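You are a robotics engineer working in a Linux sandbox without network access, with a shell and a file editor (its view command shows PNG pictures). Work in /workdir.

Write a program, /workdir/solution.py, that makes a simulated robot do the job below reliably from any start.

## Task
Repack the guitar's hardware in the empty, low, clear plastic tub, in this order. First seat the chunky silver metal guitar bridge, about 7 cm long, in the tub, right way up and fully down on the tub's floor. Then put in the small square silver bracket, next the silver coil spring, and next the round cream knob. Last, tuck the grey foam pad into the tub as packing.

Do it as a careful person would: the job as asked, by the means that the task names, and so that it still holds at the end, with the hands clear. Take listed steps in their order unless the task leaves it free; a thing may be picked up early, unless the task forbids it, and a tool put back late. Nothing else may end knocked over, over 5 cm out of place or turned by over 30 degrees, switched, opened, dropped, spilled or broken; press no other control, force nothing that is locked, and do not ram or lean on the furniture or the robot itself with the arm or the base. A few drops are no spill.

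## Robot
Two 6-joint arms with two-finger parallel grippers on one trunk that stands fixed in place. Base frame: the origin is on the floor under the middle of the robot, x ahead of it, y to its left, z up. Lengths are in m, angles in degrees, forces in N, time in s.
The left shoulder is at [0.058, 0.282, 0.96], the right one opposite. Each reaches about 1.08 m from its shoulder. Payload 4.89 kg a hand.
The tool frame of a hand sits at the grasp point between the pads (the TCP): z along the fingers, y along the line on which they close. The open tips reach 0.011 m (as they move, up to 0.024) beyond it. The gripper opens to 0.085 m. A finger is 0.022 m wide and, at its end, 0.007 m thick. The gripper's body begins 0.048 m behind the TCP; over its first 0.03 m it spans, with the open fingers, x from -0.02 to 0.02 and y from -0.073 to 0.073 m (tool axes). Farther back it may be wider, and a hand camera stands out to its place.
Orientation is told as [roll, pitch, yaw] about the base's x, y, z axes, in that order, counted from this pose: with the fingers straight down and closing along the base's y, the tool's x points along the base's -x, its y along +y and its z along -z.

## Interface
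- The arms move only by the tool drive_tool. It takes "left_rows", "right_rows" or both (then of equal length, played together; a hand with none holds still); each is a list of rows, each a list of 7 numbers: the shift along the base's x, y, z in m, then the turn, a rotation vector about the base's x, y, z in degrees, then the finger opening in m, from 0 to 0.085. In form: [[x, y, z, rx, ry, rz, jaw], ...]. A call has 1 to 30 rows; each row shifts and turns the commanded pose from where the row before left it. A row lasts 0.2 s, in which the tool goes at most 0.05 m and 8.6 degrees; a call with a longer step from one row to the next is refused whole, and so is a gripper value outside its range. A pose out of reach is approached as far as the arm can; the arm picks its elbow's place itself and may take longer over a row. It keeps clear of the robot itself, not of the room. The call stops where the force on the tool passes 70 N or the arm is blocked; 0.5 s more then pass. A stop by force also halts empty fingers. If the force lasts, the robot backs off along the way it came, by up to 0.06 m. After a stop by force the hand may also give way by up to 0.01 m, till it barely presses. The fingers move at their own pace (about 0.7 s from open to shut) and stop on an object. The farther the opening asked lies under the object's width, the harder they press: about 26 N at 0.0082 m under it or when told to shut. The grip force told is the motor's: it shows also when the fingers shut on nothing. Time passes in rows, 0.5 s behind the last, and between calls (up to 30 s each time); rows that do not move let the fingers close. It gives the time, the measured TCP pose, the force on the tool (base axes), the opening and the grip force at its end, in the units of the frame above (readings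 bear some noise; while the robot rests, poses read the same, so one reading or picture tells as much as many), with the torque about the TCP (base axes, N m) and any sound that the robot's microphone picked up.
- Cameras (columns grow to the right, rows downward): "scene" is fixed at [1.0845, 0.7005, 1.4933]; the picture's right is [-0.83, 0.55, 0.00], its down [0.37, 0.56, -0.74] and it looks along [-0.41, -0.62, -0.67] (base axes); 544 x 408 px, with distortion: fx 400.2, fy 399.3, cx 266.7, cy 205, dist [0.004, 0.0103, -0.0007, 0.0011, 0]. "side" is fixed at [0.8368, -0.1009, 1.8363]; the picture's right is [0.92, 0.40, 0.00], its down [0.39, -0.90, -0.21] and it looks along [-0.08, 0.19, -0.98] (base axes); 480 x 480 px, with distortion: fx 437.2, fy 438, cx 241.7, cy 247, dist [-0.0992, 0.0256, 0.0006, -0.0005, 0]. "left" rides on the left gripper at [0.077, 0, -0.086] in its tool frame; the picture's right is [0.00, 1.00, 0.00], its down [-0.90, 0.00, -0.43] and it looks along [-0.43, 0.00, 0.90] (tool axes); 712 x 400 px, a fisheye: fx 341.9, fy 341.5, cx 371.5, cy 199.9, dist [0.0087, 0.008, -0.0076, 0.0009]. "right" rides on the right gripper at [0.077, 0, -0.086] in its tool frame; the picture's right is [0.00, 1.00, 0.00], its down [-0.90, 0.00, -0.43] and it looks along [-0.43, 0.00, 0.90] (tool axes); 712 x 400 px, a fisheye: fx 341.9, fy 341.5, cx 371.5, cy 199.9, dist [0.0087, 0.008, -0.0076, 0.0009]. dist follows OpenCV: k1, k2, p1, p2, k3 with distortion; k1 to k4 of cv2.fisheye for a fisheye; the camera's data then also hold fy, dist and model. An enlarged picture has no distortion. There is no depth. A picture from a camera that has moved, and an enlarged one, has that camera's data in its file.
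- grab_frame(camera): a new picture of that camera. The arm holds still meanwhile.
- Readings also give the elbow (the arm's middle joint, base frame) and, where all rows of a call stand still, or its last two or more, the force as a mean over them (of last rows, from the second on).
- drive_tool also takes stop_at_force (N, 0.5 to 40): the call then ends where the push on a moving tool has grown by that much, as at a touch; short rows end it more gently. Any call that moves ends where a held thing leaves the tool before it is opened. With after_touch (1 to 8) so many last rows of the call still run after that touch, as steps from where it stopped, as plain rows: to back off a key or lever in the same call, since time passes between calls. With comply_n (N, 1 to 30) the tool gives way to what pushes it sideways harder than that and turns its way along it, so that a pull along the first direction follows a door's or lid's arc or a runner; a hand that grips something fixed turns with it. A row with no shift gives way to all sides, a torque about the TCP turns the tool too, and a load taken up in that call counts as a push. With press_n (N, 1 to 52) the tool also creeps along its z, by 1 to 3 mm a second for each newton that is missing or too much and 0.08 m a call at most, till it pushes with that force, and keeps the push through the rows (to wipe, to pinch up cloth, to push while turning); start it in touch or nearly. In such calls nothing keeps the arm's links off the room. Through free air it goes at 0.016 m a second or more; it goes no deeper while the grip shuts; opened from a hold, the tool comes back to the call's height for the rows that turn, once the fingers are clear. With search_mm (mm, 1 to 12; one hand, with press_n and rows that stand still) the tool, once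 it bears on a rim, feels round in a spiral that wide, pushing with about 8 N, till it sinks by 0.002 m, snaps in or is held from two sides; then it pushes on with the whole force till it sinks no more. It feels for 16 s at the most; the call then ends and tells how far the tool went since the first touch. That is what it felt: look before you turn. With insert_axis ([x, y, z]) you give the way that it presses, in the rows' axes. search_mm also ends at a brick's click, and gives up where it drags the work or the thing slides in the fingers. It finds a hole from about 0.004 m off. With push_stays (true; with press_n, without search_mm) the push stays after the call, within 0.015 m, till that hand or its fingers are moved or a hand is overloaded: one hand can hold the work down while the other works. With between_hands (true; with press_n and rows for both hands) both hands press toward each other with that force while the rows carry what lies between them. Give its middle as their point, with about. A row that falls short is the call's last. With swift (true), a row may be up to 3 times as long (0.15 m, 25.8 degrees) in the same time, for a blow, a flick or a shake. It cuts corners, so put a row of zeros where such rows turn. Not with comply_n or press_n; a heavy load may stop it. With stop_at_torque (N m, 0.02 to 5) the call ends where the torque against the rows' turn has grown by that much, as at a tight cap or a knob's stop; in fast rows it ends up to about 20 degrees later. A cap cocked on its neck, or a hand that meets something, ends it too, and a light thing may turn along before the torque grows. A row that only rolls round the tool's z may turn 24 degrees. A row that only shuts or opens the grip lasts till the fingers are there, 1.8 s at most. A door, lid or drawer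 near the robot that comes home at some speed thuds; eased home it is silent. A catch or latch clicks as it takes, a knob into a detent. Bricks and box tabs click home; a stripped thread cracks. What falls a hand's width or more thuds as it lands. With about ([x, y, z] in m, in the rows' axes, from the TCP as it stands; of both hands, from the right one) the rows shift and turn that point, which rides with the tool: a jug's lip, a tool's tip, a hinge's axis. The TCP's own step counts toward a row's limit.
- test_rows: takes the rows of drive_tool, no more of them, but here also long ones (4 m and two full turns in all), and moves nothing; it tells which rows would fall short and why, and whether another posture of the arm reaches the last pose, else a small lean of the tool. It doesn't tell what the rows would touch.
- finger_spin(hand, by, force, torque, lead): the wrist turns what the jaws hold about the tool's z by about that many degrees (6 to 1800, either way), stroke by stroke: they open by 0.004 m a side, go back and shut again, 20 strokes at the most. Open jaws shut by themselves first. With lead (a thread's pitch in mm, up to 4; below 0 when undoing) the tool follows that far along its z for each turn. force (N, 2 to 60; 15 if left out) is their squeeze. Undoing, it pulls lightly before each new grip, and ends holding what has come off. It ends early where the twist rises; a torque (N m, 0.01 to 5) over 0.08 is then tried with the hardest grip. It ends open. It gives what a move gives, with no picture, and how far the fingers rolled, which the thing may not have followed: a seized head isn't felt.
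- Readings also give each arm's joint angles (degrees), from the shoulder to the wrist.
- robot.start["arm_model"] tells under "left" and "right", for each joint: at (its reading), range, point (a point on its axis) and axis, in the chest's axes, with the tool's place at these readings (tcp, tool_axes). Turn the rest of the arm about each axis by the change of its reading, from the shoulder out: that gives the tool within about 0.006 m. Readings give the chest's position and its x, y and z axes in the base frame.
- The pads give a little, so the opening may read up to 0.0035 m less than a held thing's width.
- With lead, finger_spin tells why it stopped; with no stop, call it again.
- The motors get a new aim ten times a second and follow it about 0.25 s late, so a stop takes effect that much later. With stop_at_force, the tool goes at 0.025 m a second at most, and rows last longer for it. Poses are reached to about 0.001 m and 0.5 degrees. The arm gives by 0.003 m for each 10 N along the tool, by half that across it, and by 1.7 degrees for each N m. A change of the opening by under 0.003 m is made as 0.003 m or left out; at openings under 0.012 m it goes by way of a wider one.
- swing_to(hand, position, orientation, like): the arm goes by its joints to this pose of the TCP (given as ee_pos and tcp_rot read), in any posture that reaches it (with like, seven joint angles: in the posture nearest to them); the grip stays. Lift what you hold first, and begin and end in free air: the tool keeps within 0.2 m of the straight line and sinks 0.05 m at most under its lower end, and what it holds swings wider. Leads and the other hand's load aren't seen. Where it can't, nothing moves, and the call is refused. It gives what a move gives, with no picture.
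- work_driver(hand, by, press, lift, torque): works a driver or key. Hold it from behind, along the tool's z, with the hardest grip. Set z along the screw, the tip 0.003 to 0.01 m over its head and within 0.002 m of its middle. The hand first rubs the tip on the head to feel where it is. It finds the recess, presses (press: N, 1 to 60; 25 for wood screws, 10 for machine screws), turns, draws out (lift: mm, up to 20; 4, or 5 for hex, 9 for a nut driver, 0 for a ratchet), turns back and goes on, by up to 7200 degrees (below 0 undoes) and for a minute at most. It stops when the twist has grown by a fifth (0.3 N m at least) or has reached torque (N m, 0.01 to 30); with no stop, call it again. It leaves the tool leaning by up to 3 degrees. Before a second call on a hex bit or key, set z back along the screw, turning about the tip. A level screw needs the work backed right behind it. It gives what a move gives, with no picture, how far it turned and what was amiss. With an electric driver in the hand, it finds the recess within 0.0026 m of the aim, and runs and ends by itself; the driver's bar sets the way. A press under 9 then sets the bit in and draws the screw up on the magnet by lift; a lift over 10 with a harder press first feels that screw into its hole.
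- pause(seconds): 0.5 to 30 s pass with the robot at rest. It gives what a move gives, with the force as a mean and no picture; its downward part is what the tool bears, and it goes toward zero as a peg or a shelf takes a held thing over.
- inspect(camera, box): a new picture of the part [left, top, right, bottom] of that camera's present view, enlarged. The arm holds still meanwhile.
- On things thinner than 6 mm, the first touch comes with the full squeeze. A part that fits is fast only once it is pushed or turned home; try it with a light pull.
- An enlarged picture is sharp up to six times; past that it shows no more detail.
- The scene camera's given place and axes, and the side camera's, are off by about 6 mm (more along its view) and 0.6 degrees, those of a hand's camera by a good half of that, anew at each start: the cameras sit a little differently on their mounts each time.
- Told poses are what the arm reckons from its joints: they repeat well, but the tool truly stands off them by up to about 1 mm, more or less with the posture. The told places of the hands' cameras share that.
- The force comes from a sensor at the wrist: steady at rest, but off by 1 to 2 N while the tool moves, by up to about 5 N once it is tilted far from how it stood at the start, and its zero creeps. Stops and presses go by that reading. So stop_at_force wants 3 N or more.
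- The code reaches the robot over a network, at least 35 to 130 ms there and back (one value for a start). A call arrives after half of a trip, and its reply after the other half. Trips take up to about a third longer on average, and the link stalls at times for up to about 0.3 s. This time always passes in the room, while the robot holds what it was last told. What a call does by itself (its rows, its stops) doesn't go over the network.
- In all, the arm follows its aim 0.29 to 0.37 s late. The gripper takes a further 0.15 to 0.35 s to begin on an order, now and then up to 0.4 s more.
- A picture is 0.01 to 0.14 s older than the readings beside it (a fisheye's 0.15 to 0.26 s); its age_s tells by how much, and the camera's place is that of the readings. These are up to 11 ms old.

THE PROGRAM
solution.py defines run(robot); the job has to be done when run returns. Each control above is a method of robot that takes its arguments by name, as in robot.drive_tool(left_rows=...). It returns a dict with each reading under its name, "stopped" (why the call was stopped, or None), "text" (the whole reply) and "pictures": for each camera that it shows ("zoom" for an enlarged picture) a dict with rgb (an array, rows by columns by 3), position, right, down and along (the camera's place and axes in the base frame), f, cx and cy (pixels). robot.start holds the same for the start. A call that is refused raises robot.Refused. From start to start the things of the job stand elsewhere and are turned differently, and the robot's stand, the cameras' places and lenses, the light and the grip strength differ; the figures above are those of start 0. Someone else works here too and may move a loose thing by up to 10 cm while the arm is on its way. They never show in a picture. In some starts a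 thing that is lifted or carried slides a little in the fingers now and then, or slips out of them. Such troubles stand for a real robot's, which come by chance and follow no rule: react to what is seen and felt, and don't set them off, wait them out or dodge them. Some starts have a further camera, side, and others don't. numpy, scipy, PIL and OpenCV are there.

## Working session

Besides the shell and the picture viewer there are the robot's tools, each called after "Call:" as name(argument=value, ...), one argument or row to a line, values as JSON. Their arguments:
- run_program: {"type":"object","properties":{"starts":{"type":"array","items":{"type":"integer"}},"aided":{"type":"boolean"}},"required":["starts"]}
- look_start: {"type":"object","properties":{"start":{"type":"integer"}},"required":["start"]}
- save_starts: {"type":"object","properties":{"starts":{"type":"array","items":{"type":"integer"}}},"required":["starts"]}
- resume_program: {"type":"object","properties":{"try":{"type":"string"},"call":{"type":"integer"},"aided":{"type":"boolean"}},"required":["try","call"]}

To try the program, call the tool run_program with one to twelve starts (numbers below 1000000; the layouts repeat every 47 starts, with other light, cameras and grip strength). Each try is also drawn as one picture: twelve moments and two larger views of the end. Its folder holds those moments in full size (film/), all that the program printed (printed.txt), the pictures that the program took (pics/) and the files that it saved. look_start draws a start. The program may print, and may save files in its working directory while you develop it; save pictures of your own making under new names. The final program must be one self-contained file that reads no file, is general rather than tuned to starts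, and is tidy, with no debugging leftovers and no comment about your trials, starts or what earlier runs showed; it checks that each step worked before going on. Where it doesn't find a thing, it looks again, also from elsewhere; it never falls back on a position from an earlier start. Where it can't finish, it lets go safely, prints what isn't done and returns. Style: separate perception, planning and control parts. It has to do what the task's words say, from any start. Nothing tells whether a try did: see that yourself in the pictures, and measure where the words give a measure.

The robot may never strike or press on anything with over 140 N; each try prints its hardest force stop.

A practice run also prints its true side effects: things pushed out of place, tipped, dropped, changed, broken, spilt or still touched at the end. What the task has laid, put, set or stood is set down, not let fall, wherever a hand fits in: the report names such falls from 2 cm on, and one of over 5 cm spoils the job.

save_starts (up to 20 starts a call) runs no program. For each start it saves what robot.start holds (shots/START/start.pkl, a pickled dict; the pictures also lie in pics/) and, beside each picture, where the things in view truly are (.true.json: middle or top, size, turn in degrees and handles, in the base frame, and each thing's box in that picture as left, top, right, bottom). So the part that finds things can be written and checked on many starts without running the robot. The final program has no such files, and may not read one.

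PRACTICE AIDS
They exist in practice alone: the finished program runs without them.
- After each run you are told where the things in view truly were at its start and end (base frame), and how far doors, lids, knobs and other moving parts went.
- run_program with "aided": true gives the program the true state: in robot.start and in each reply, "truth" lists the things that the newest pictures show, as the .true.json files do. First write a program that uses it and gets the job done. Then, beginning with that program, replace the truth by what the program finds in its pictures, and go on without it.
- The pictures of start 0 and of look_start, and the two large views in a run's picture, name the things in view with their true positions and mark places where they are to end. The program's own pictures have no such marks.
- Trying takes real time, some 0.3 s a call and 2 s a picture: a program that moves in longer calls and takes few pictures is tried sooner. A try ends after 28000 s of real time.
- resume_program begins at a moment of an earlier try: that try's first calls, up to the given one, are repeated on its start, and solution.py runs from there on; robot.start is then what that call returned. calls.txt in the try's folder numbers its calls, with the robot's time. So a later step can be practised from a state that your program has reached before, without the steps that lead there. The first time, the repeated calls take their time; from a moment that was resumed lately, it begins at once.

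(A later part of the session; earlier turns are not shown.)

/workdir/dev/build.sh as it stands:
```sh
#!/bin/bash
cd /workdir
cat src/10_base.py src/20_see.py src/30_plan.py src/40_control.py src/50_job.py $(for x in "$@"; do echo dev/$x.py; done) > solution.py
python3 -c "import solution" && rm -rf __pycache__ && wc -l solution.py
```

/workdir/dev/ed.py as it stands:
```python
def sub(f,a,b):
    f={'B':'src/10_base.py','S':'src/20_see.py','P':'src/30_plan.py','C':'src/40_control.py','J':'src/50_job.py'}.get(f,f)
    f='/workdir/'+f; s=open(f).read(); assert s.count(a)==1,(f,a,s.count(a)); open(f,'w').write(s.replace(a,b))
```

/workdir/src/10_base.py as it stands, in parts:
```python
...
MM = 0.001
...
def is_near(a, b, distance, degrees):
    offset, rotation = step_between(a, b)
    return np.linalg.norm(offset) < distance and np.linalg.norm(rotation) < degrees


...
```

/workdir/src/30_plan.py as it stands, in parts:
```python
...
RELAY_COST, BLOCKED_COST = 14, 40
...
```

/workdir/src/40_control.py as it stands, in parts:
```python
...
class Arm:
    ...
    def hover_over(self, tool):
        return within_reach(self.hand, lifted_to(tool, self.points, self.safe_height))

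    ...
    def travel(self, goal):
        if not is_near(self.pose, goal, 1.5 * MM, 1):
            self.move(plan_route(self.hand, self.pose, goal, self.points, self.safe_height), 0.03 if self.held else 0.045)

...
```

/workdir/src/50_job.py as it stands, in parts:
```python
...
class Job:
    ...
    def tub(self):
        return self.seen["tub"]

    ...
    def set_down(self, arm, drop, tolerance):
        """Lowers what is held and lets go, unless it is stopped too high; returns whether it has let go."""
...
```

Call:
run_program(
  starts=[139,140,141,142,143,144,145,146,147,148,149,150],
  aided=true,
)

```text
start 139: the program ran to its end; ended at 220 s after 104 calls; force stops 0; side effects: none; picture: runs/022_start139/film.png
truly, at the start (base frame, m): guitar bridge middle [0.842, 0.036, 0.811], turned 152.0 degrees; clear hardware tub top [0.857, 0.197, 0.803], turned -157.0 degrees; jack bracket middle [0.774, 0.027, 0.802], turned 102.0 degrees; clear hardware tub middle [0.857, 0.197, 0.824], turned -161.0 degrees; tremolo spring middle [0.964, 0.39, 0.804], turned 74.0 degrees; control knob middle [0.897, 0.418, 0.806], turned -67.0 degrees; grey foam cleaning pad middle [0.804, 0.33, 0.814]; nine volt battery middle [0.865, -0.109, 0.808], turned -90.0 degrees
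truly, at the end (base frame, m): guitar bridge middle [0.858, 0.193, 0.815], turned -159.0 degrees; clear hardware tub top [0.857, 0.197, 0.803], turned -157.0 degrees; jack bracket middle [0.829, 0.189, 0.818], turned -159.0 degrees; clear hardware tub middle [0.857, 0.197, 0.824], turned -161.0 degrees; tremolo spring middle [0.85, 0.218, 0.808], turned 28.0 degrees; control knob middle [0.828, 0.185, 0.826], turned -57.0 degrees; grey foam cleaning pad middle [0.868, 0.204, 0.832]
truly, parts that move: third tuning peg turns from 0 (shut) to 360 (open) degrees: 0 at the start, 0 to 0 on the way, 0 at the end; third string post turns from 0 (shut) to 360 (open) degrees: 0 at the start, 0 to 0 on the way, 0 at the end; second tuning peg turns from 0 (shut) to 360 (open) degrees: 0 at the start, 0 to 0 on the way, 0 at the end; second string post turns from 0 (shut) to 360 (open) degrees: 0 at the start, 0 to 0 on the way, 0 at the end; first tuning peg turns from 0 (shut) to 360 (open) degrees: 0 at the start, 0 to 0 on the way, 0 at the end; first string post turns from 0 (shut) to 360 (open) degrees: 0 at the start, 0 to 0 on the way, 0 at the end; fourth tuning peg turns from 0 (shut) to 360 (open) degrees: -0 at the start, -0 to -0 on the way, -0 at the end; fifth tuning peg turns from 0 (shut) to 360 (open) degrees: -0 at the start, -0 to -0 on the way, -0 at the end
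All five things are in tub. real 458 sim 220

start 140: the program ran to its end; ended at 232 s after 101 calls; force stops 0; side effects: none; picture: runs/022_start140/film.png
truly, at the start (base frame, m): guitar bridge middle [0.897, -0.318, 0.811], turned 66.0 degrees; clear hardware tub top [0.973, -0.19, 0.803], turned 139.0 degrees; jack bracket middle [0.88, -0.093, 0.802], turned 49.0 degrees; clear hardware tub middle [0.973, -0.19, 0.824], turned 135.0 degrees; tremolo spring middle [0.853, 0.065, 0.804], turned 164.0 degrees; control knob middle [0.88, 0.175, 0.806], turned 42.0 degrees; grey foam cleaning pad middle [0.814, -0.03, 0.814]
truly, at the end (base frame, m): guitar bridge middle [0.974, -0.187, 0.815], turned -49.0 degrees; clear hardware tub top [0.972, -0.19, 0.803], turned 139.0 degrees; jack bracket middle [0.953, -0.168, 0.818], turned -48.0 degrees; clear hardware tub middle [0.972, -0.19, 0.824], turned 135.0 degrees; tremolo spring middle [0.953, -0.208, 0.808], turned 135.0 degrees; control knob middle [0.948, -0.169, 0.826], turned -36.0 degrees; grey foam cleaning pad middle [0.978, -0.202, 0.832]
truly, parts that move: ink pad lid turns from 0 (shut) to 115 (open) degrees: -0 at the start, -0 to -0 on the way, -0 at the end; third tuning peg turns from 0 (shut) to 360 (open) degrees: 0 at the start, 0 to 0 on the way, 0 at the end; second tuning peg turns from 0 (shut) to 360 (open) degrees: 0 at the start, 0 to 0 on the way, 0 at the end; first tuning peg turns from 0 (shut) to 360 (open) degrees: 0 at the start, 0 to 0 on the way, 0 at the end; control plate volume knob turns from 0 (shut) to 300 (open) degrees: 0 at the start, 0 to 0 on the way, 0 at the end; control plate tone knob turns from 0 (shut) to 300 (open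) degrees: 0 at the start, 0 to 0 on the way, 0 at the end
All five things are in tub. real 470 sim 232

start 141: the program ran to its end; ended at 244 s after 107 calls; force stops 0; side effects: none; picture: runs/022_start141/film.png
truly, at the start (base frame, m): guitar bridge middle [0.812, -0.177, 0.811], turned 72.0 degrees; clear hardware tub top [0.851, -0.054, 0.803], turned -44.0 degrees; jack bracket middle [0.86, -0.269, 0.802], turned 10.0 degrees; clear hardware tub middle [0.851, -0.054, 0.824], turned -48.0 degrees; tremolo spring middle [0.931, 0.123, 0.804], turned 69.0 degrees; control knob middle [0.818, 0.32, 0.806], turned -96.0 degrees; grey foam cleaning pad middle [0.94, 0.408, 0.814]
truly, at the end (base frame, m): guitar bridge middle [0.853, -0.05, 0.815], turned -53.0 degrees; clear hardware tub top [0.851, -0.054, 0.803], turned -44.0 degrees; jack bracket middle [0.833, -0.031, 0.818], turned -51.0 degrees; clear hardware tub middle [0.851, -0.054, 0.824], turned -48.0 degrees; tremolo spring middle [0.834, -0.069, 0.808], turned 132.0 degrees; control knob middle [0.83, -0.031, 0.826], turned -145.0 degrees; grey foam cleaning pad middle [0.857, -0.065, 0.832]
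truly, parts that move: ink pad lid turns from 0 (shut) to 115 (open) degrees: -0 at the start, -0 to -0 on the way, -0 at the end; third tuning peg turns from 0 (shut) to 360 (open) degrees: 0 at the start, 0 to 0 on the way, 0 at the end; second tuning peg turns from 0 (shut) to 360 (open) degrees: 0 at the start, 0 to 0 on the way, 0 at the end; first tuning peg turns from 0 (shut) to 360 (open) degrees: 0 at the start, 0 to 0 on the way, 0 at the end; sixth tuning peg turns from 0 (shut) to 360 (open) degrees: -0 at the start, -0 to -0 on the way, -0 at the end; fifth tuning peg turns from 0 (shut) to 360 (open) degrees: -0 at the start, -0 to -0 on the way, -0 at the end; fourth tuning peg turns from 0 (shut) to 360 (open) degrees: -0 at the start, -0 to -0 on the way, -0 at the end
All five things are in tub. real 485 sim 244

start 142: the program ran to its end; ended at 217 s after 102 calls; force stops 0; side effects: none; picture: runs/022_start142/film.png
truly, at the start (base frame, m): guitar bridge middle [0.894, -0.383, 0.811], turned -132.0 degrees; clear hardware tub top [0.913, -0.239, 0.803], turned 3.0 degrees; jack bracket middle [0.821, -0.398, 0.802], turned 13.0 degrees; clear hardware tub middle [0.913, -0.239, 0.824], turned -1.0 degrees; tremolo spring middle [1.025, -0.287, 0.804], turned -124.0 degrees; control knob middle [1.018, -0.207, 0.806], turned -134.0 degrees; grey foam cleaning pad middle [0.912, 0.129, 0.814]
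truly, at the end (base frame, m): guitar bridge middle [0.908, -0.213, 0.815], turned 177.0 degrees; clear hardware tub top [0.908, -0.226, 0.803], turned 1.0 degrees; jack bracket middle [0.918, -0.211, 0.819], turned 86.0 degrees; clear hardware tub middle [0.908, -0.226, 0.824], turned -3.0 degrees; tremolo spring middle [0.906, -0.236, 0.808], turned -4.0 degrees; control knob middle [0.941, -0.217, 0.823], turned -106.0 degrees; grey foam cleaning pad middle [0.898, -0.208, 0.834]
truly, parts that move: ink pad lid turns from 0 (shut) to 115 (open) degrees: -0 at the start, -0 to -0 on the way, -0 at the end; control plate tone knob turns from 0 (shut) to 300 (open) degrees: 0 at the start, 0 to 0 on the way, 0 at the end; control plate volume knob turns from 0 (shut) to 300 (open) degrees: 0 at the start, 0 to 0 on the way, 0 at the end; third tuning peg turns from 0 (shut) to 360 (open) degrees: 0 at the start, 0 to 0 on the way, 0 at the end; second tuning peg turns from 0 (shut) to 360 (open) degrees: 0 at the start, 0 to 0 on the way, 0 at the end; third string post turns from 0 (shut) to 360 (open) degrees: 0 at the start, 0 to 0 on the way, 0 at the end; first tuning peg turns from 0 (shut) to 360 (open) degrees: 0 at the start, 0 to 0 on the way, 0 at the end; sixth string post turns from 0 (shut) to 360 (open) degrees: -0 at the start, -0 to -0 on the way, -0 at the end
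bridge: bridge slipped out | knob: knob lies elsewhere than planned | All five things are in tub. real 446 sim 217

start 143: the program ran to its end; ended at 262 s after 110 calls; force stops 0; side effects: none; picture: runs/022_start143/film.png
truly, at the start (base frame, m): guitar bridge middle [1.034, -0.05, 0.811], turned 138.0 degrees; clear hardware tub top [0.94, 0.162, 0.803], turned -178.0 degrees; jack bracket middle [0.794, 0.032, 0.802], turned 15.0 degrees; clear hardware tub middle [0.94, 0.162, 0.824], turned 178.0 degrees; tremolo spring middle [0.958, 0.246, 0.804], turned 42.0 degrees; control knob middle [0.953, 0.399, 0.806], turned 173.0 degrees; grey foam cleaning pad middle [0.93, 0.337, 0.814]
truly, at the end (base frame, m): guitar bridge middle [0.939, 0.16, 0.815], turned 174.0 degrees; clear hardware tub top [0.94, 0.163, 0.803], turned -178.0 degrees; jack bracket middle [0.963, 0.162, 0.819], turned -5.0 degrees; clear hardware tub middle [0.94, 0.163, 0.824], turned 178.0 degrees; tremolo spring middle [0.939, 0.188, 0.808], turned -1.0 degrees; control knob middle [0.971, 0.163, 0.827], turned 170.0 degrees; grey foam cleaning pad middle [0.927, 0.168, 0.833]
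truly, parts that move: third tuning peg turns from 0 (shut) to 360 (open) degrees: 0 at the start, 0 to 0 on the way, 0 at the end; control plate tone knob turns from 0 (shut) to 300 (open) degrees: 0 at the start, 0 to 0 on the way, 0 at the end; third string post turns from 0 (shut) to 360 (open) degrees: 0 at the start, 0 to 0 on the way, 0 at the end; second tuning peg turns from 0 (shut) to 360 (open) degrees: 0 at the start, 0 to 0 on the way, 0 at the end; second string post turns from 0 (shut) to 360 (open) degrees: 0 at the start, 0 to 0 on the way, 0 at the end; first tuning peg turns from 0 (shut) to 360 (open) degrees: 0 at the start, 0 to 0 on the way, 0 at the end; sixth tuning peg turns from 0 (shut) to 360 (open) degrees: -0 at the start, -0 to -0 on the way, -0 at the end; fifth tuning peg turns from 0 (shut) to 360 (open) degrees: -0 at the start, -0 to -0 on the way, -0 at the end
bridge: bridge lies elsewhere than planned | All five things are in tub. real 528 sim 262

start 144: the program ran to its end; ended at 231 s after 108 calls; force stops 0; side effects: none; picture: runs/022_start144/film.png
truly, at the start (base frame, m): guitar bridge middle [0.944, -0.426, 0.811], turned 83.0 degrees; clear hardware tub top [0.899, -0.209, 0.803], turned 35.0 degrees; jack bracket middle [0.806, -0.086, 0.802], turned -78.0 degrees; clear hardware tub middle [0.899, -0.209, 0.824], turned 31.0 degrees; tremolo spring middle [0.954, -0.008, 0.804], turned 99.0 degrees; control knob middle [0.935, 0.052, 0.806], turned 38.0 degrees; grey foam cleaning pad middle [0.89, 0.132, 0.814]; nine volt battery middle [0.865, -0.449, 0.808], turned -90.0 degrees
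truly, at the end (base frame, m): guitar bridge middle [0.899, -0.212, 0.815], turned -146.0 degrees; clear hardware tub top [0.898, -0.211, 0.803], turned 36.0 degrees; jack bracket middle [0.874, -0.225, 0.818], turned -147.0 degrees; clear hardware tub middle [0.898, -0.211, 0.824], turned 32.0 degrees; tremolo spring middle [0.885, -0.19, 0.808], turned 32.0 degrees; control knob middle [0.87, -0.225, 0.825], turned 61.0 degrees; grey foam cleaning pad middle [0.907, -0.199, 0.832]; nine volt battery middle [0.865, -0.449, 0.808], turned -90.0 degrees
truly, parts that move: ink pad lid turns from 0 (shut) to 115 (open) degrees: -0 at the start, -0 to -0 on the way, -0 at the end; third tuning peg turns from 0 (shut) to 360 (open) degrees: 0 at the start, 0 to 0 on the way, 0 at the end; third string post turns from 0 (shut) to 360 (open) degrees: 0 at the start, 0 to 0 on the way, 0 at the end; control plate tone knob turns from 0 (shut) to 300 (open) degrees: 0 at the start, 0 to 0 on the way, 0 at the end; second tuning peg turns from 0 (shut) to 360 (open) degrees: 0 at the start, 0 to 0 on the way, 0 at the end; first tuning peg turns from 0 (shut) to 360 (open) degrees: 0 at the start, 0 to 0 on the way, 0 at the end; control plate volume knob turns from 0 (shut) to 300 (open) degrees: 0 at the start, 0 to 0 on the way, 0 at the end; sixth tuning peg turns from 0 (shut) to 360 (open) degrees: -0 at the start, -0 to -0 on the way, -0 at the end
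knob: knob lies elsewhere than planned | All five things are in tub. real 481 sim 231

start 145: the program ran to its end; ended at 258 s after 114 calls; force stops 0; side effects: none; picture: runs/022_start145/film.png
truly, at the start (base frame, m): guitar bridge middle [0.914, -0.287, 0.811], turned -19.0 degrees; clear hardware tub top [0.905, -0.166, 0.803], turned -132.0 degrees; jack bracket middle [0.827, -0.393, 0.802], turned 172.0 degrees; clear hardware tub middle [0.905, -0.166, 0.824], turned -136.0 degrees; tremolo spring middle [0.947, -0.053, 0.804], turned -66.0 degrees; control knob middle [0.989, 0.01, 0.806], turned 155.0 degrees; grey foam cleaning pad middle [0.839, -0.02, 0.814]
truly, at the end (base frame, m): guitar bridge middle [0.905, -0.165, 0.815], turned 42.0 degrees; clear hardware tub top [0.905, -0.166, 0.803], turned -132.0 degrees; jack bracket middle [0.885, -0.188, 0.818], turned -137.0 degrees; clear hardware tub middle [0.905, -0.166, 0.824], turned -136.0 degrees; tremolo spring middle [0.892, -0.152, 0.808], turned -135.0 degrees; control knob middle [0.886, -0.192, 0.825], turned 176.0 degrees; grey foam cleaning pad middle [0.919, -0.162, 0.832]; nine volt battery middle [0.865, -0.484, 0.808], turned -90.0 degrees
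truly, parts that move: ink pad lid turns from 0 (shut) to 115 (open) degrees: -0 at the start, -0 to -0 on the way, -0 at the end; control plate volume knob turns from 0 (shut) to 300 (open) degrees: 0 at the start, 0 to 0 on the way, 0 at the end; control plate tone knob turns from 0 (shut) to 300 (open) degrees: 0 at the start, 0 to 0 on the way, 0 at the end; first tuning peg turns from 0 (shut) to 360 (open) degrees: 0 at the start, 0 to 0 on the way, 0 at the end; third tuning peg turns from 0 (shut) to 360 (open) degrees: 0 at the start, 0 to 0 on the way, 0 at the end; third string post turns from 0 (shut) to 360 (open) degrees: 0 at the start, 0 to 0 on the way, 0 at the end; second tuning peg turns from 0 (shut) to 360 (open) degrees: 0 at the start, 0 to 0 on the way, 0 at the end; sixth string post turns from 0 (shut) to 360 (open) degrees: -0 at the start, -0 to -0 on the way, -0 at the end
knob: fingers missed knob | All five things are in tub. real 495 sim 258

start 146: the program ran to its end; ended at 248 s after 107 calls; force stops 0; side effects: none; picture: runs/022_start146/film.png
truly, at the start (base frame, m): guitar bridge middle [0.942, -0.378, 0.811], turned -145.0 degrees; clear hardware tub top [0.84, -0.24, 0.803], turned -76.0 degrees; jack bracket middle [1.011, -0.289, 0.802], turned -19.0 degrees; clear hardware tub middle [0.84, -0.24, 0.824], turned -80.0 degrees; tremolo spring middle [0.958, -0.262, 0.804], turned 163.0 degrees; control knob middle [1.016, -0.046, 0.806], turned 139.0 degrees; grey foam cleaning pad middle [0.833, 0.166, 0.814]; nine volt battery middle [0.915, -0.469, 0.808], turned -90.0 degrees
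truly, at the end (base frame, m): guitar bridge middle [0.84, -0.24, 0.815], turned 100.0 degrees; clear hardware tub top [0.84, -0.24, 0.803], turned -76.0 degrees; jack bracket middle [0.841, -0.212, 0.818], turned -80.0 degrees; clear hardware tub middle [0.84, -0.24, 0.824], turned -80.0 degrees; tremolo spring middle [0.866, -0.237, 0.808], turned 103.0 degrees; control knob middle [0.837, -0.207, 0.825], turned 44.0 degrees; grey foam cleaning pad middle [0.849, -0.252, 0.832]
truly, parts that move: ink pad lid turns from 0 (shut) to 115 (open) degrees: -0 at the start, -0 to -0 on the way, -0 at the end; control plate volume knob turns from 0 (shut) to 300 (open) degrees: 0 at the start, 0 to 0 on the way, 0 at the end; third tuning peg turns from 0 (shut) to 360 (open) degrees: 0 at the start, 0 to 0 on the way, 0 at the end; control plate tone knob turns from 0 (shut) to 300 (open) degrees: 0 at the start, 0 to 0 on the way, 0 at the end; second tuning peg turns from 0 (shut) to 360 (open) degrees: 0 at the start, 0 to 0 on the way, 0 at the end; first tuning peg turns from 0 (shut) to 360 (open) degrees: 0 at the start, 0 to 0 on the way, 0 at the end; sixth tuning peg turns from 0 (shut) to 360 (open) degrees: -0 at the start, -0 to -0 on the way, -0 at the end; fifth tuning peg turns from 0 (shut) to 360 (open) degrees: -0 at the start, -0 to -0 on the way, -0 at the end
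All five things are in tub. real 506 sim 248

start 147: the program ran to its end; ended at 232 s after 102 calls; force stops 0; side effects: none; picture: runs/022_start147/film.png
truly, at the start (base frame, m): guitar bridge middle [0.764, 0.007, 0.811], turned 96.0 degrees; clear hardware tub top [0.978, 0.107, 0.803], turned 108.0 degrees; jack bracket middle [0.835, -0.018, 0.802], turned -147.0 degrees; clear hardware tub middle [0.978, 0.107, 0.824], turned 104.0 degrees; tremolo spring middle [0.827, 0.265, 0.804], turned 66.0 degrees; control knob middle [0.801, 0.083, 0.806], turned 82.0 degrees; grey foam cleaning pad middle [0.87, 0.451, 0.814]; nine volt battery middle [0.865, -0.217, 0.808], turned -90.0 degrees
truly, at the end (base frame, m): guitar bridge middle [0.976, 0.106, 0.815], turned 118.0 degrees; clear hardware tub top [0.977, 0.107, 0.803], turned 109.0 degrees; jack bracket middle [0.972, 0.134, 0.818], turned 123.0 degrees; clear hardware tub middle [0.977, 0.107, 0.824], turned 105.0 degrees; tremolo spring middle [0.993, 0.13, 0.808], turned -57.0 degrees; control knob middle [0.967, 0.137, 0.825], turned 22.0 degrees; grey foam cleaning pad middle [0.99, 0.097, 0.832]
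truly, parts that move: third tuning peg turns from 0 (shut) to 360 (open) degrees: 0 at the start, 0 to 0 on the way, 0 at the end; second tuning peg turns from 0 (shut) to 360 (open) degrees: 0 at the start, 0 to 0 on the way, 0 at the end; first tuning peg turns from 0 (shut) to 360 (open) degrees: 0 at the start, 0 to 0 on the way, 0 at the end; sixth tuning peg turns from 0 (shut) to 360 (open) degrees: -0 at the start, -0 to -0 on the way, -0 at the end; fifth tuning peg turns from 0 (shut) to 360 (open) degrees: -0 at the start, -0 to -0 on the way, -0 at the end; third string post turns from 0 (shut) to 360 (open) degrees: 0 at the start, 0 to 0 on the way, 0 at the end; sixth string post turns from 0 (shut) to 360 (open) degrees: -0 at the start, -0 to -0 on the way, -0 at the end; fourth string post turns from 0 (shut) to 360 (open) degrees: -0 at the start, -0 to -0 on the way, -0 at the end
All five things are in tub. real 489 sim 232

start 148: the program ran to its end; ended at 271 s after 117 calls; force stops 0; side effects: none; picture: runs/022_start148/film.png
truly, at the start (base frame, m): guitar bridge middle [0.846, -0.27, 0.811], turned 0.0 degrees; clear hardware tub top [0.922, -0.089, 0.803], turned 178.0 degrees; jack bracket middle [0.917, 0.004, 0.802], turned 6.0 degrees; clear hardware tub middle [0.922, -0.089, 0.824], turned 174.0 degrees; tremolo spring middle [1.005, -0.112, 0.804], turned -82.0 degrees; control knob middle [0.801, 0.221, 0.806], turned -70.0 degrees; grey foam cleaning pad middle [0.824, 0.0, 0.814]
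truly, at the end (base frame, m): guitar bridge middle [0.902, -0.087, 0.815], turned -6.0 degrees; clear hardware tub top [0.903, -0.087, 0.803], turned 178.0 degrees; jack bracket middle [0.872, -0.086, 0.819], turned 83.0 degrees; clear hardware tub middle [0.903, -0.087, 0.824], turned 174.0 degrees; tremolo spring middle [0.899, -0.115, 0.808], turned -5.0 degrees; control knob middle [0.87, -0.083, 0.827], turned -108.0 degrees; grey foam cleaning pad middle [0.913, -0.094, 0.832]
truly, parts that move: ink pad lid turns from 0 (shut) to 115 (open) degrees: -0 at the start, -0 to -0 on the way, -0 at the end; control plate tone knob turns from 0 (shut) to 300 (open) degrees: 0 at the start, 0 to 0 on the way, 0 at the end; third tuning peg turns from 0 (shut) to 360 (open) degrees: 0 at the start, 0 to 0 on the way, 0 at the end; second tuning peg turns from 0 (shut) to 360 (open) degrees: 0 at the start, 0 to 0 on the way, 0 at the end; control plate volume knob turns from 0 (shut) to 300 (open) degrees: 0 at the start, 0 to 0 on the way, 0 at the end; first tuning peg turns from 0 (shut) to 360 (open) degrees: 0 at the start, 0 to 0 on the way, 0 at the end; third string post turns from 0 (shut) to 360 (open) degrees: 0 at the start, 0 to 0 on the way, 0 at the end; second string post turns from 0 (shut) to 360 (open) degrees: 0 at the start, 0 to 0 on the way, 0 at the end
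bracket: bracket slipped out | All five things are in tub. real 507 sim 271

start 149: the program ran to its end; ended at 289 s after 130 calls; force stops 0; side effects: none; picture: runs/022_start149/film.png
truly, at the start (base frame, m): guitar bridge middle [0.863, -0.274, 0.811], turned -79.0 degrees; clear hardware tub top [0.92, -0.084, 0.803], turned 94.0 degrees; jack bracket middle [0.768, -0.323, 0.802], turned 96.0 degrees; clear hardware tub middle [0.92, -0.084, 0.824], turned 90.0 degrees; tremolo spring middle [0.745, 0.151, 0.804], turned 118.0 degrees; control knob middle [0.802, 0.282, 0.806], turned 17.0 degrees; grey foam cleaning pad middle [0.906, 0.327, 0.814]
truly, at the end (base frame, m): guitar bridge middle [0.92, -0.085, 0.815], turned 90.0 degrees; clear hardware tub top [0.919, -0.086, 0.803], turned 93.0 degrees; jack bracket middle [0.928, -0.116, 0.818], turned -91.0 degrees; clear hardware tub middle [0.919, -0.086, 0.824], turned 89.0 degrees; tremolo spring middle [0.9, -0.085, 0.808], turned 89.0 degrees; control knob middle [0.921, -0.118, 0.825], turned 60.0 degrees; grey foam cleaning pad middle [0.927, -0.075, 0.832]; nine volt battery middle [0.881, -0.352, 0.808], turned -90.0 degrees
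truly, parts that move: control plate tone knob turns from 0 (shut) to 300 (open) degrees: 0 at the start, 0 to 0 on the way, 0 at the end; control plate volume knob turns from 0 (shut) to 300 (open) degrees: 0 at the start, 0 to 0 on the way, 0 at the end; third tuning peg turns from 0 (shut) to 360 (open) degrees: 0 at the start, 0 to 0 on the way, 0 at the end; second tuning peg turns from 0 (shut) to 360 (open) degrees: 0 at the start, 0 to 0 on the way, 0 at the end; ink pad lid turns from 0 (shut) to 115 (open) degrees: -0 at the start, -0 to -0 on the way, -0 at the end; first tuning peg turns from 0 (shut) to 360 (open) degrees: 0 at the start, 0 to 0 on the way, 0 at the end; sixth string post turns from 0 (shut) to 360 (open) degrees: -0 at the start, -0 to -0 on the way, -0 at the end; fifth string post turns from 0 (shut) to 360 (open) degrees: -0 at the start, -0 to -0 on the way, -0 at the end
spring: spring does not go down into tub | All five things are in tub. real 539 sim 289

start 150: the program ran to its end; ended at 235 s after 102 calls; force stops 0; side effects: none; picture: runs/022_start150/film.png
truly, at the start (base frame, m): guitar bridge middle [0.946, -0.229, 0.811], turned 138.0 degrees; clear hardware tub top [0.758, -0.145, 0.803], turned -20.0 degrees; jack bracket middle [0.819, -0.404, 0.802], turned 103.0 degrees; clear hardware tub middle [0.758, -0.145, 0.824], turned -24.0 degrees; tremolo spring middle [0.774, 0.117, 0.804], turned -105.0 degrees; control knob middle [0.738, -0.256, 0.806], turned 130.0 degrees; grey foam cleaning pad middle [0.769, 0.22, 0.814]
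truly, at the end (base frame, m): guitar bridge middle [0.757, -0.148, 0.815], turned 151.0 degrees; clear hardware tub top [0.758, -0.145, 0.803], turned -20.0 degrees; jack bracket middle [0.784, -0.158, 0.818], turned 153.0 degrees; clear hardware tub middle [0.758, -0.145, 0.824], turned -24.0 degrees; tremolo spring middle [0.769, -0.126, 0.808], turned 154.0 degrees; control knob middle [0.789, -0.156, 0.825], turned 104.0 degrees; grey foam cleaning pad middle [0.749, -0.135, 0.832]; nine volt battery middle [0.815, -0.478, 0.808], turned -90.0 degrees
truly, parts that move: control plate tone knob turns from 0 (shut) to 300 (open) degrees: 0 at the start, 0 to 0 on the way, 0 at the end; control plate volume knob turns from 0 (shut) to 300 (open) degrees: 0 at the start, 0 to 0 on the way, 0 at the end; ink pad lid turns from 0 (shut) to 115 (open) degrees: -0 at the start, -0 to -0 on the way, -0 at the end; third tuning peg turns from 0 (shut) to 360 (open) degrees: 0 at the start, 0 to 0 on the way, 0 at the end; second tuning peg turns from 0 (shut) to 360 (open) degrees: 0 at the start, 0 to 0 on the way, 0 at the end; first tuning peg turns from 0 (shut) to 360 (open) degrees: 0 at the start, 0 to 0 on the way, 0 at the end; sixth tuning peg turns from 0 (shut) to 360 (open) degrees: -0 at the start, -0 to -0 on the way, -0 at the end; fifth tuning peg turns from 0 (shut) to 360 (open) degrees: -0 at the start, -0 to -0 on the way, -0 at the end
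All five things are in tub. real 462 sim 235
```

```bash
cd /workdir; sed -n '/pack(spring)/,/pack(knob)/p' runs/022_start149/trace.txt | grep -vE "inspect|grab_frame" | cut -c1-170 | head -60; echo; sed -n '/pack(knob)/,/missed/p' runs/022_start145/trace.txt | cut -c1-150 | tail -14;  grep -A4 "missed" runs/022_start145/trace.txt | cut -c1-150; grep -c _search runs/022*/trace.txt | tr '\n' ' '; grep -h -m1 -B14 "survey" runs/022*/trace.txt | grep -c inspect
```

```text
pack(spring)
take(Pick(right spring[744.9 147.7 800. ] y-62 t0.0 s0.92 [err [-0.1 -3.3  0. ] yaw 0.1 @43] w40 lean10 c5))
      #44 t115 r 17r d[-182  259  -13] j85 -> [742.4 146.5 880.1] w84.8 g0.1 f[-0.7, 0.0, -0.8]  
  look_closely -> (spring[745.9 150.5 800. ] y-62 t0.0 s0.96 [err [ 0.9 -0.5  0. ] yaw 0.3 @45], .)
      #46 t117 r 3r d[0 0 0] j54 -> [742.4 146.5 880.2] w54.0 g0.0 f[-0.3, -0.1, -1.1]  
      #47 t119 r 4r d[1 3 0] j54 -> [743.6 149.4 880.2] w54.0 g0.0 f[-0.2, 0.7, 0.2]  
      #48 t123 r 18r d[  0   0 -61] j54 F4 -> [743.8 149.5 821.9] w54.0 g0.1 f[-0.7, 0.7, 3.4]  
  lower -> -0.0001
      #49 t125 r 4r d[0 0 3] j54 -> [743.8 149.4 821.9] w54.0 g0.0 f[-0.3, 1.1, -0.1]  
      #50 t126 r 3r d[0 0 0] j28 -> [743.9 149.5 824.2] w40.0 g22.8 f[0.0, 0.4, 2.0]  
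  close_on -> True
      #51 t129 r 8r d[ 0  0 57] j28 -> [743.5 149.5 878.7] w40.0 g23.3 f[-0.3, 0.9, -1.2]  
put_in(right, Drop(at [897. -86. 803.] y-89 fall11 c6))
      #52 t132 r 15r d[ 151 -236    2] j28 -> [894.9 -86.5 881.1] w40.0 g23.0 f[-0.3, 1.4, -0.3]  
  look_closely -> (tub[918.7 -85.2 800. ] y-89 t0.0 s0.87 [err [-1.3 -1.2  0. ] yaw 0.9 @53], .)
      #54 t135 r 7r d[42  2  0] j28 -> [937.2 -84.5 881.2] w40.0 g23.3 f[-0.4, 0.7, -1.1]  
  look_closely -> (tub[919.  -85.4 800. ] y-89 t0.0 s0.90 [err [-1.  -1.4  0. ] yaw 0.6 @55], .)
      #56 t138 r 7r d[-44  -1   0] j28 -> [894.1 -86.1 881. ] w40.0 g22.5 f[0.2, 1.0, -1.4]  
  look_closely -> (tub[918.5 -85.2 800. ] y-89 t0.0 s0.86 [err [-1.5 -1.2  0. ] yaw 0.9 @57], .)
      #58 t140 r 7r d[43  1  0] j28 -> [936.5 -84.9 880. ] w40.0 g22.3 f[-0.6, 0.7, -0.5]  
  look_closely -> (tub[919.2 -85.5 800. ] y-89 t0.0 s0.85 [err [-0.8 -1.5  0. ] yaw 0.6 @59], .)
      #60 t143 r 7r d[-43  -1   1] j28 -> [894.1 -86.3 881.4] w40.0 g22.9 f[0.6, 0.9, -0.4]  
  look_closely -> (tub[918.8 -85.2 800. ] y-89 t0.0 s0.87 [err [-1.2 -1.2  0. ] yaw 0.8 @61], .)
spring: the spring does not go down into the tub
put_aside(right)
set_down(right, Drop(at [795.  45. 800.] y-150 fall0 c3), 0.0120)
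      #63 t147 r 16r d[-100  133   -1] j28 -> [794.2  47.  880.5] w40.0 g23.1 f[0.2, 0.1, -0.8]  
      #64 t152 r 18r d[  0   0 -58] j28 F4 -> [793.8  47.  824.6] w40.0 g22.7 f[0.6, 0.8, 2.3]  
  lower -> -0.0003
      #65 t153 r 3r d[0 0 0] j45 -> [793.7  47.1 823.5] w45.2 g0.1 f[0.1, 0.8, 0.5]  
      #66 t156 r 9r d[ 0  0 66] j45 -> [793.7  47.1 889.5] w45.2 g0.1 f[-0.1, 0.6, -1.8]  
      #67 t157 r 3r d[0 0 0] j28 -> [793.7  47.1 889.5] w28.1 g0.1 f[0.0, 0.4, -1.7]  
  close_on -> False
  let_go -> True
account_for(right)
      #68 t160 r 3r d[0 0 0] j85 -> [793.7  47.1 889.5] w85.1 g0.1 f[0.3, 0.5, -1.7]  
examine(right, spring[795.  45. 800.] y-150 t0.0 s0.00 [err [0. 0. 0.] yaw 1.0 @68])
  look_closely -> (spring[793.9  43.4 800. ] y-150 t0.0 s0.93 [err [-1.1 -1.6  0. ] yaw 1.3 @69], .)
pack(spring)
take(Pick(right spring[793.9  43.4 800. ] y-150 t0.0 s0.93 [err [-1.1 -1.6  0. ] yaw 1.3 @69] w40 lean15 c6))
      #70 t163 r 6r d[ -1  -2 -10] j85 -> [792.7  44.6 880. ] w85.1 g0.1 f[0.6, 1.2, -1.1]  
  look_closely -> (spring[794.3  43.5 800. ] y-150 t0.0 s0.94 [err [-0.7 -1.5  0. ] yaw 1.2 @71], .)
      #72 t165 r 3r d[0 0 0] j54 -> [792.7  44.6 880. ] w54.4 g0.1 f[0.4, 1.3, -1.2]  
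      #73 t169 r 18r d[  1   1 -60] j54 F4 -> [793.9  46.4 822.2] w54.4 g0.1 f[0.1, 1.1, -0.2] stopped in row 18 (right hand): the force on the tool changed by as much as
  lower -> -0.0004
      #74 t171 r 4r d[0 0 3] j54 -> [794.   46.2 825.3] w54.4 g0.1 f[0.0, 0.7, -1.1]  
      #75 t172 r 3r d[0 0 0] j28 -> [794.   46.1 825.3] w40.0 g22.6 f[0.1, 0.6, -1.2]  
  close_on -> True
      #76 t175 r 8r d[ 0  0 56] j28 -> [793.9  46.3 881.1] w40.0 g22.6 f[0.7, 1.2, -2.0]  
put_in(right, Drop(at [896. -86. 803.] y-89 fall16 c7))
      #77 t179 r 16r d[ 100 -132    0] j28 -> [894.  -85.8 881.8] w40.0 g21.9 f[-0.6, 1.6, -1.5]  
  look_closely -> (tub[918.7 -85.4 800. ] y-89 t0.0 s0.88 [err [-1.3 -1.4  0. ] yaw 0.9 @78], .)
set_down(right, Drop(at [896. -86. 803.] y-89 fall16 c7), 0.0050)
      #79 t182 r 12r d[  0   0 -37] j28 F4 -> [893.2 -85.4 846.3] w40.0 g23.5 f[-0.5, 1.0, 2.4]  
  lower -> 0.0015
      #80 t185 r 3r d[0 0 0] j45 -> [893.3 -85.6 845.1] w45.5 g0.0 f[-0.5, 1.1, 1.8]  
      #81 t187 r 7r d[ 0  0 45] j45 -> [893.4 -85.7 888.8] w45.5 g0.1 f[0.1, 1.6, -1.9]  
      #82 t188 r 3r d[0 0 0] j28 -> [893.4 -85.7 888.8] w27.5 g0.0 f[0.0, 1.3, -1.9]  
  close_on -> False
  let_go -> True

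tuck(right, pad[ 916.8 -160.5  816.5] y44 t0.0 s0.00 [err [-2.2  1.5 -2.5] yaw 43.5 @106])
      #107 t239 r 3r d[0 0 0] j0 -> [ 915.7 -161.1  888.5] w0.0 g19.1 f[-0.2, 0.1, -1.0]  
      #108 t241 r 7r d[-4 -1 32] j0 -> [ 912.5 -162.2  920.2] w0.0 g19.2 f[-0.3, 0.9, -0.3]  
      #109 t242 r 2r d[0 0 0] j0 -> [ 912.5 -162.1  920.2] w0.0 g19.1 f[-0.3, 0.7, -0.2]  
      #110 t247 r 17r d[ -1   0 -62] j0 F6 -> [ 911.2 -162.2  860.8] w0.0 g13.9 f[-0.7, -0.2, 4.3]  
  lower -> 0.0026
      #111 t248 r 2r d[0 0 0] j0 -> [ 911.2 -162.2  860.8] w0.0 g14.1 f[-0.5, -0.1, 4.7]  
  press -> (0.0026, 4.9000)
      #112 t250 r 6r d[ 0  0 29] j0 -> [ 911.1 -162.1  888. ] w0.0 g19.9 f[-0.2, -0.2, -0.4]  
      #113 t252 r 3r d[0 0 0] j85 -> [ 911.1 -162.1  888. ] w85.1 g0.0 f[-0.4, 0.2, -0.7]  
note_packed(pad[ 916.8 -160.5  816.5] y44 t0.0 s0.00 [err [-2.2  1.5 -1.5] yaw 43.5 @113])
All five things are in the tub.
withdraw()
      #114 t258 r 22r d[-411 -258  132] j85 -> [ 499.8 -420.9 1020.5] w85.1 g0.1 f[-0.1, 0.5, -0.2]  
knob: the fingers missed the knob
      #69 t166 r 9r d[ 0  0 62] j38 -> [979.8   9.6 891.1] w38.1 g0.0 f[-2.1, 1.5, -0.3]  
account_for(right)
      #70 t168 r 3r d[0 0 0] j85 -> [979.8   9.6 891.1] w84.7 g0.0 f[-2.2, 1.2, -0.2]  
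examine(right, knob[986.9  10.8 800. ] y15 t0.0 s0.00 [err [ 47.9 -12.2   0.1] yaw 46.0 @70])
runs/022_start139/trace.txt:6 runs/022_start140/trace.txt:6 runs/022_start141/trace.txt:6 runs/022_start142/trace.txt:6 runs/022_start143/trace.txt:6 runs/022_start144/trace.txt:6 runs/022_start145/trace.txt:6 runs/022_start146/trace.txt:6 runs/022_start147/trace.txt:6 runs/022_start148/trace.txt:6 runs/022_start149/trace.txt:6 runs/022_start150/trace.txt:6 72
```

```bash
cd /workdir/dev; python3 - <<'E'
from ed import sub
sub('J','''        limit = drop.cost + RELAY_COST
        for tolerance in (5 * MM, 5 * MM, 10 * MM, 16 * MM, 16 * MM):
            aim = arm.hover_over(drop.tool)
            arm.travel(aim)
''','''        """Measures the tub from over the seat, plans the drop anew and carries it out."""
        limit = drop.cost + RELAY_COST
        for attempt, tolerance in enumerate((5 * MM, 5 * MM, 10 * MM, 16 * MM, 16 * MM)):
            aim, expected = arm.hover_over(drop.tool), self.tub.place
            arm.travel(aim)
''')
sub('J','''            if is_near(aim, arm.hover_over(drop.tool), 0.025, 25) and self.set_down(arm, drop, tolerance):
''','''            confirmed = attempt and np.linalg.norm(self.tub.place - expected) < 3 * MM
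            if (confirmed or is_near(aim, arm.hover_over(drop.tool), 0.025, 25)) and self.set_down(arm, drop, tolerance):
''')
E
./build.sh noside spy; cat noside.py
```

```text
1695 solution.py

_Eyes_init = Eyes.__init__
def _eyes_without_side(self, robot):
    robot.start = {**robot.start, "pictures": {k: v for k, v in robot.start["pictures"].items() if k != "side"}}
    _Eyes_init(self, robot)
Eyes.__init__ = _eyes_without_side
```

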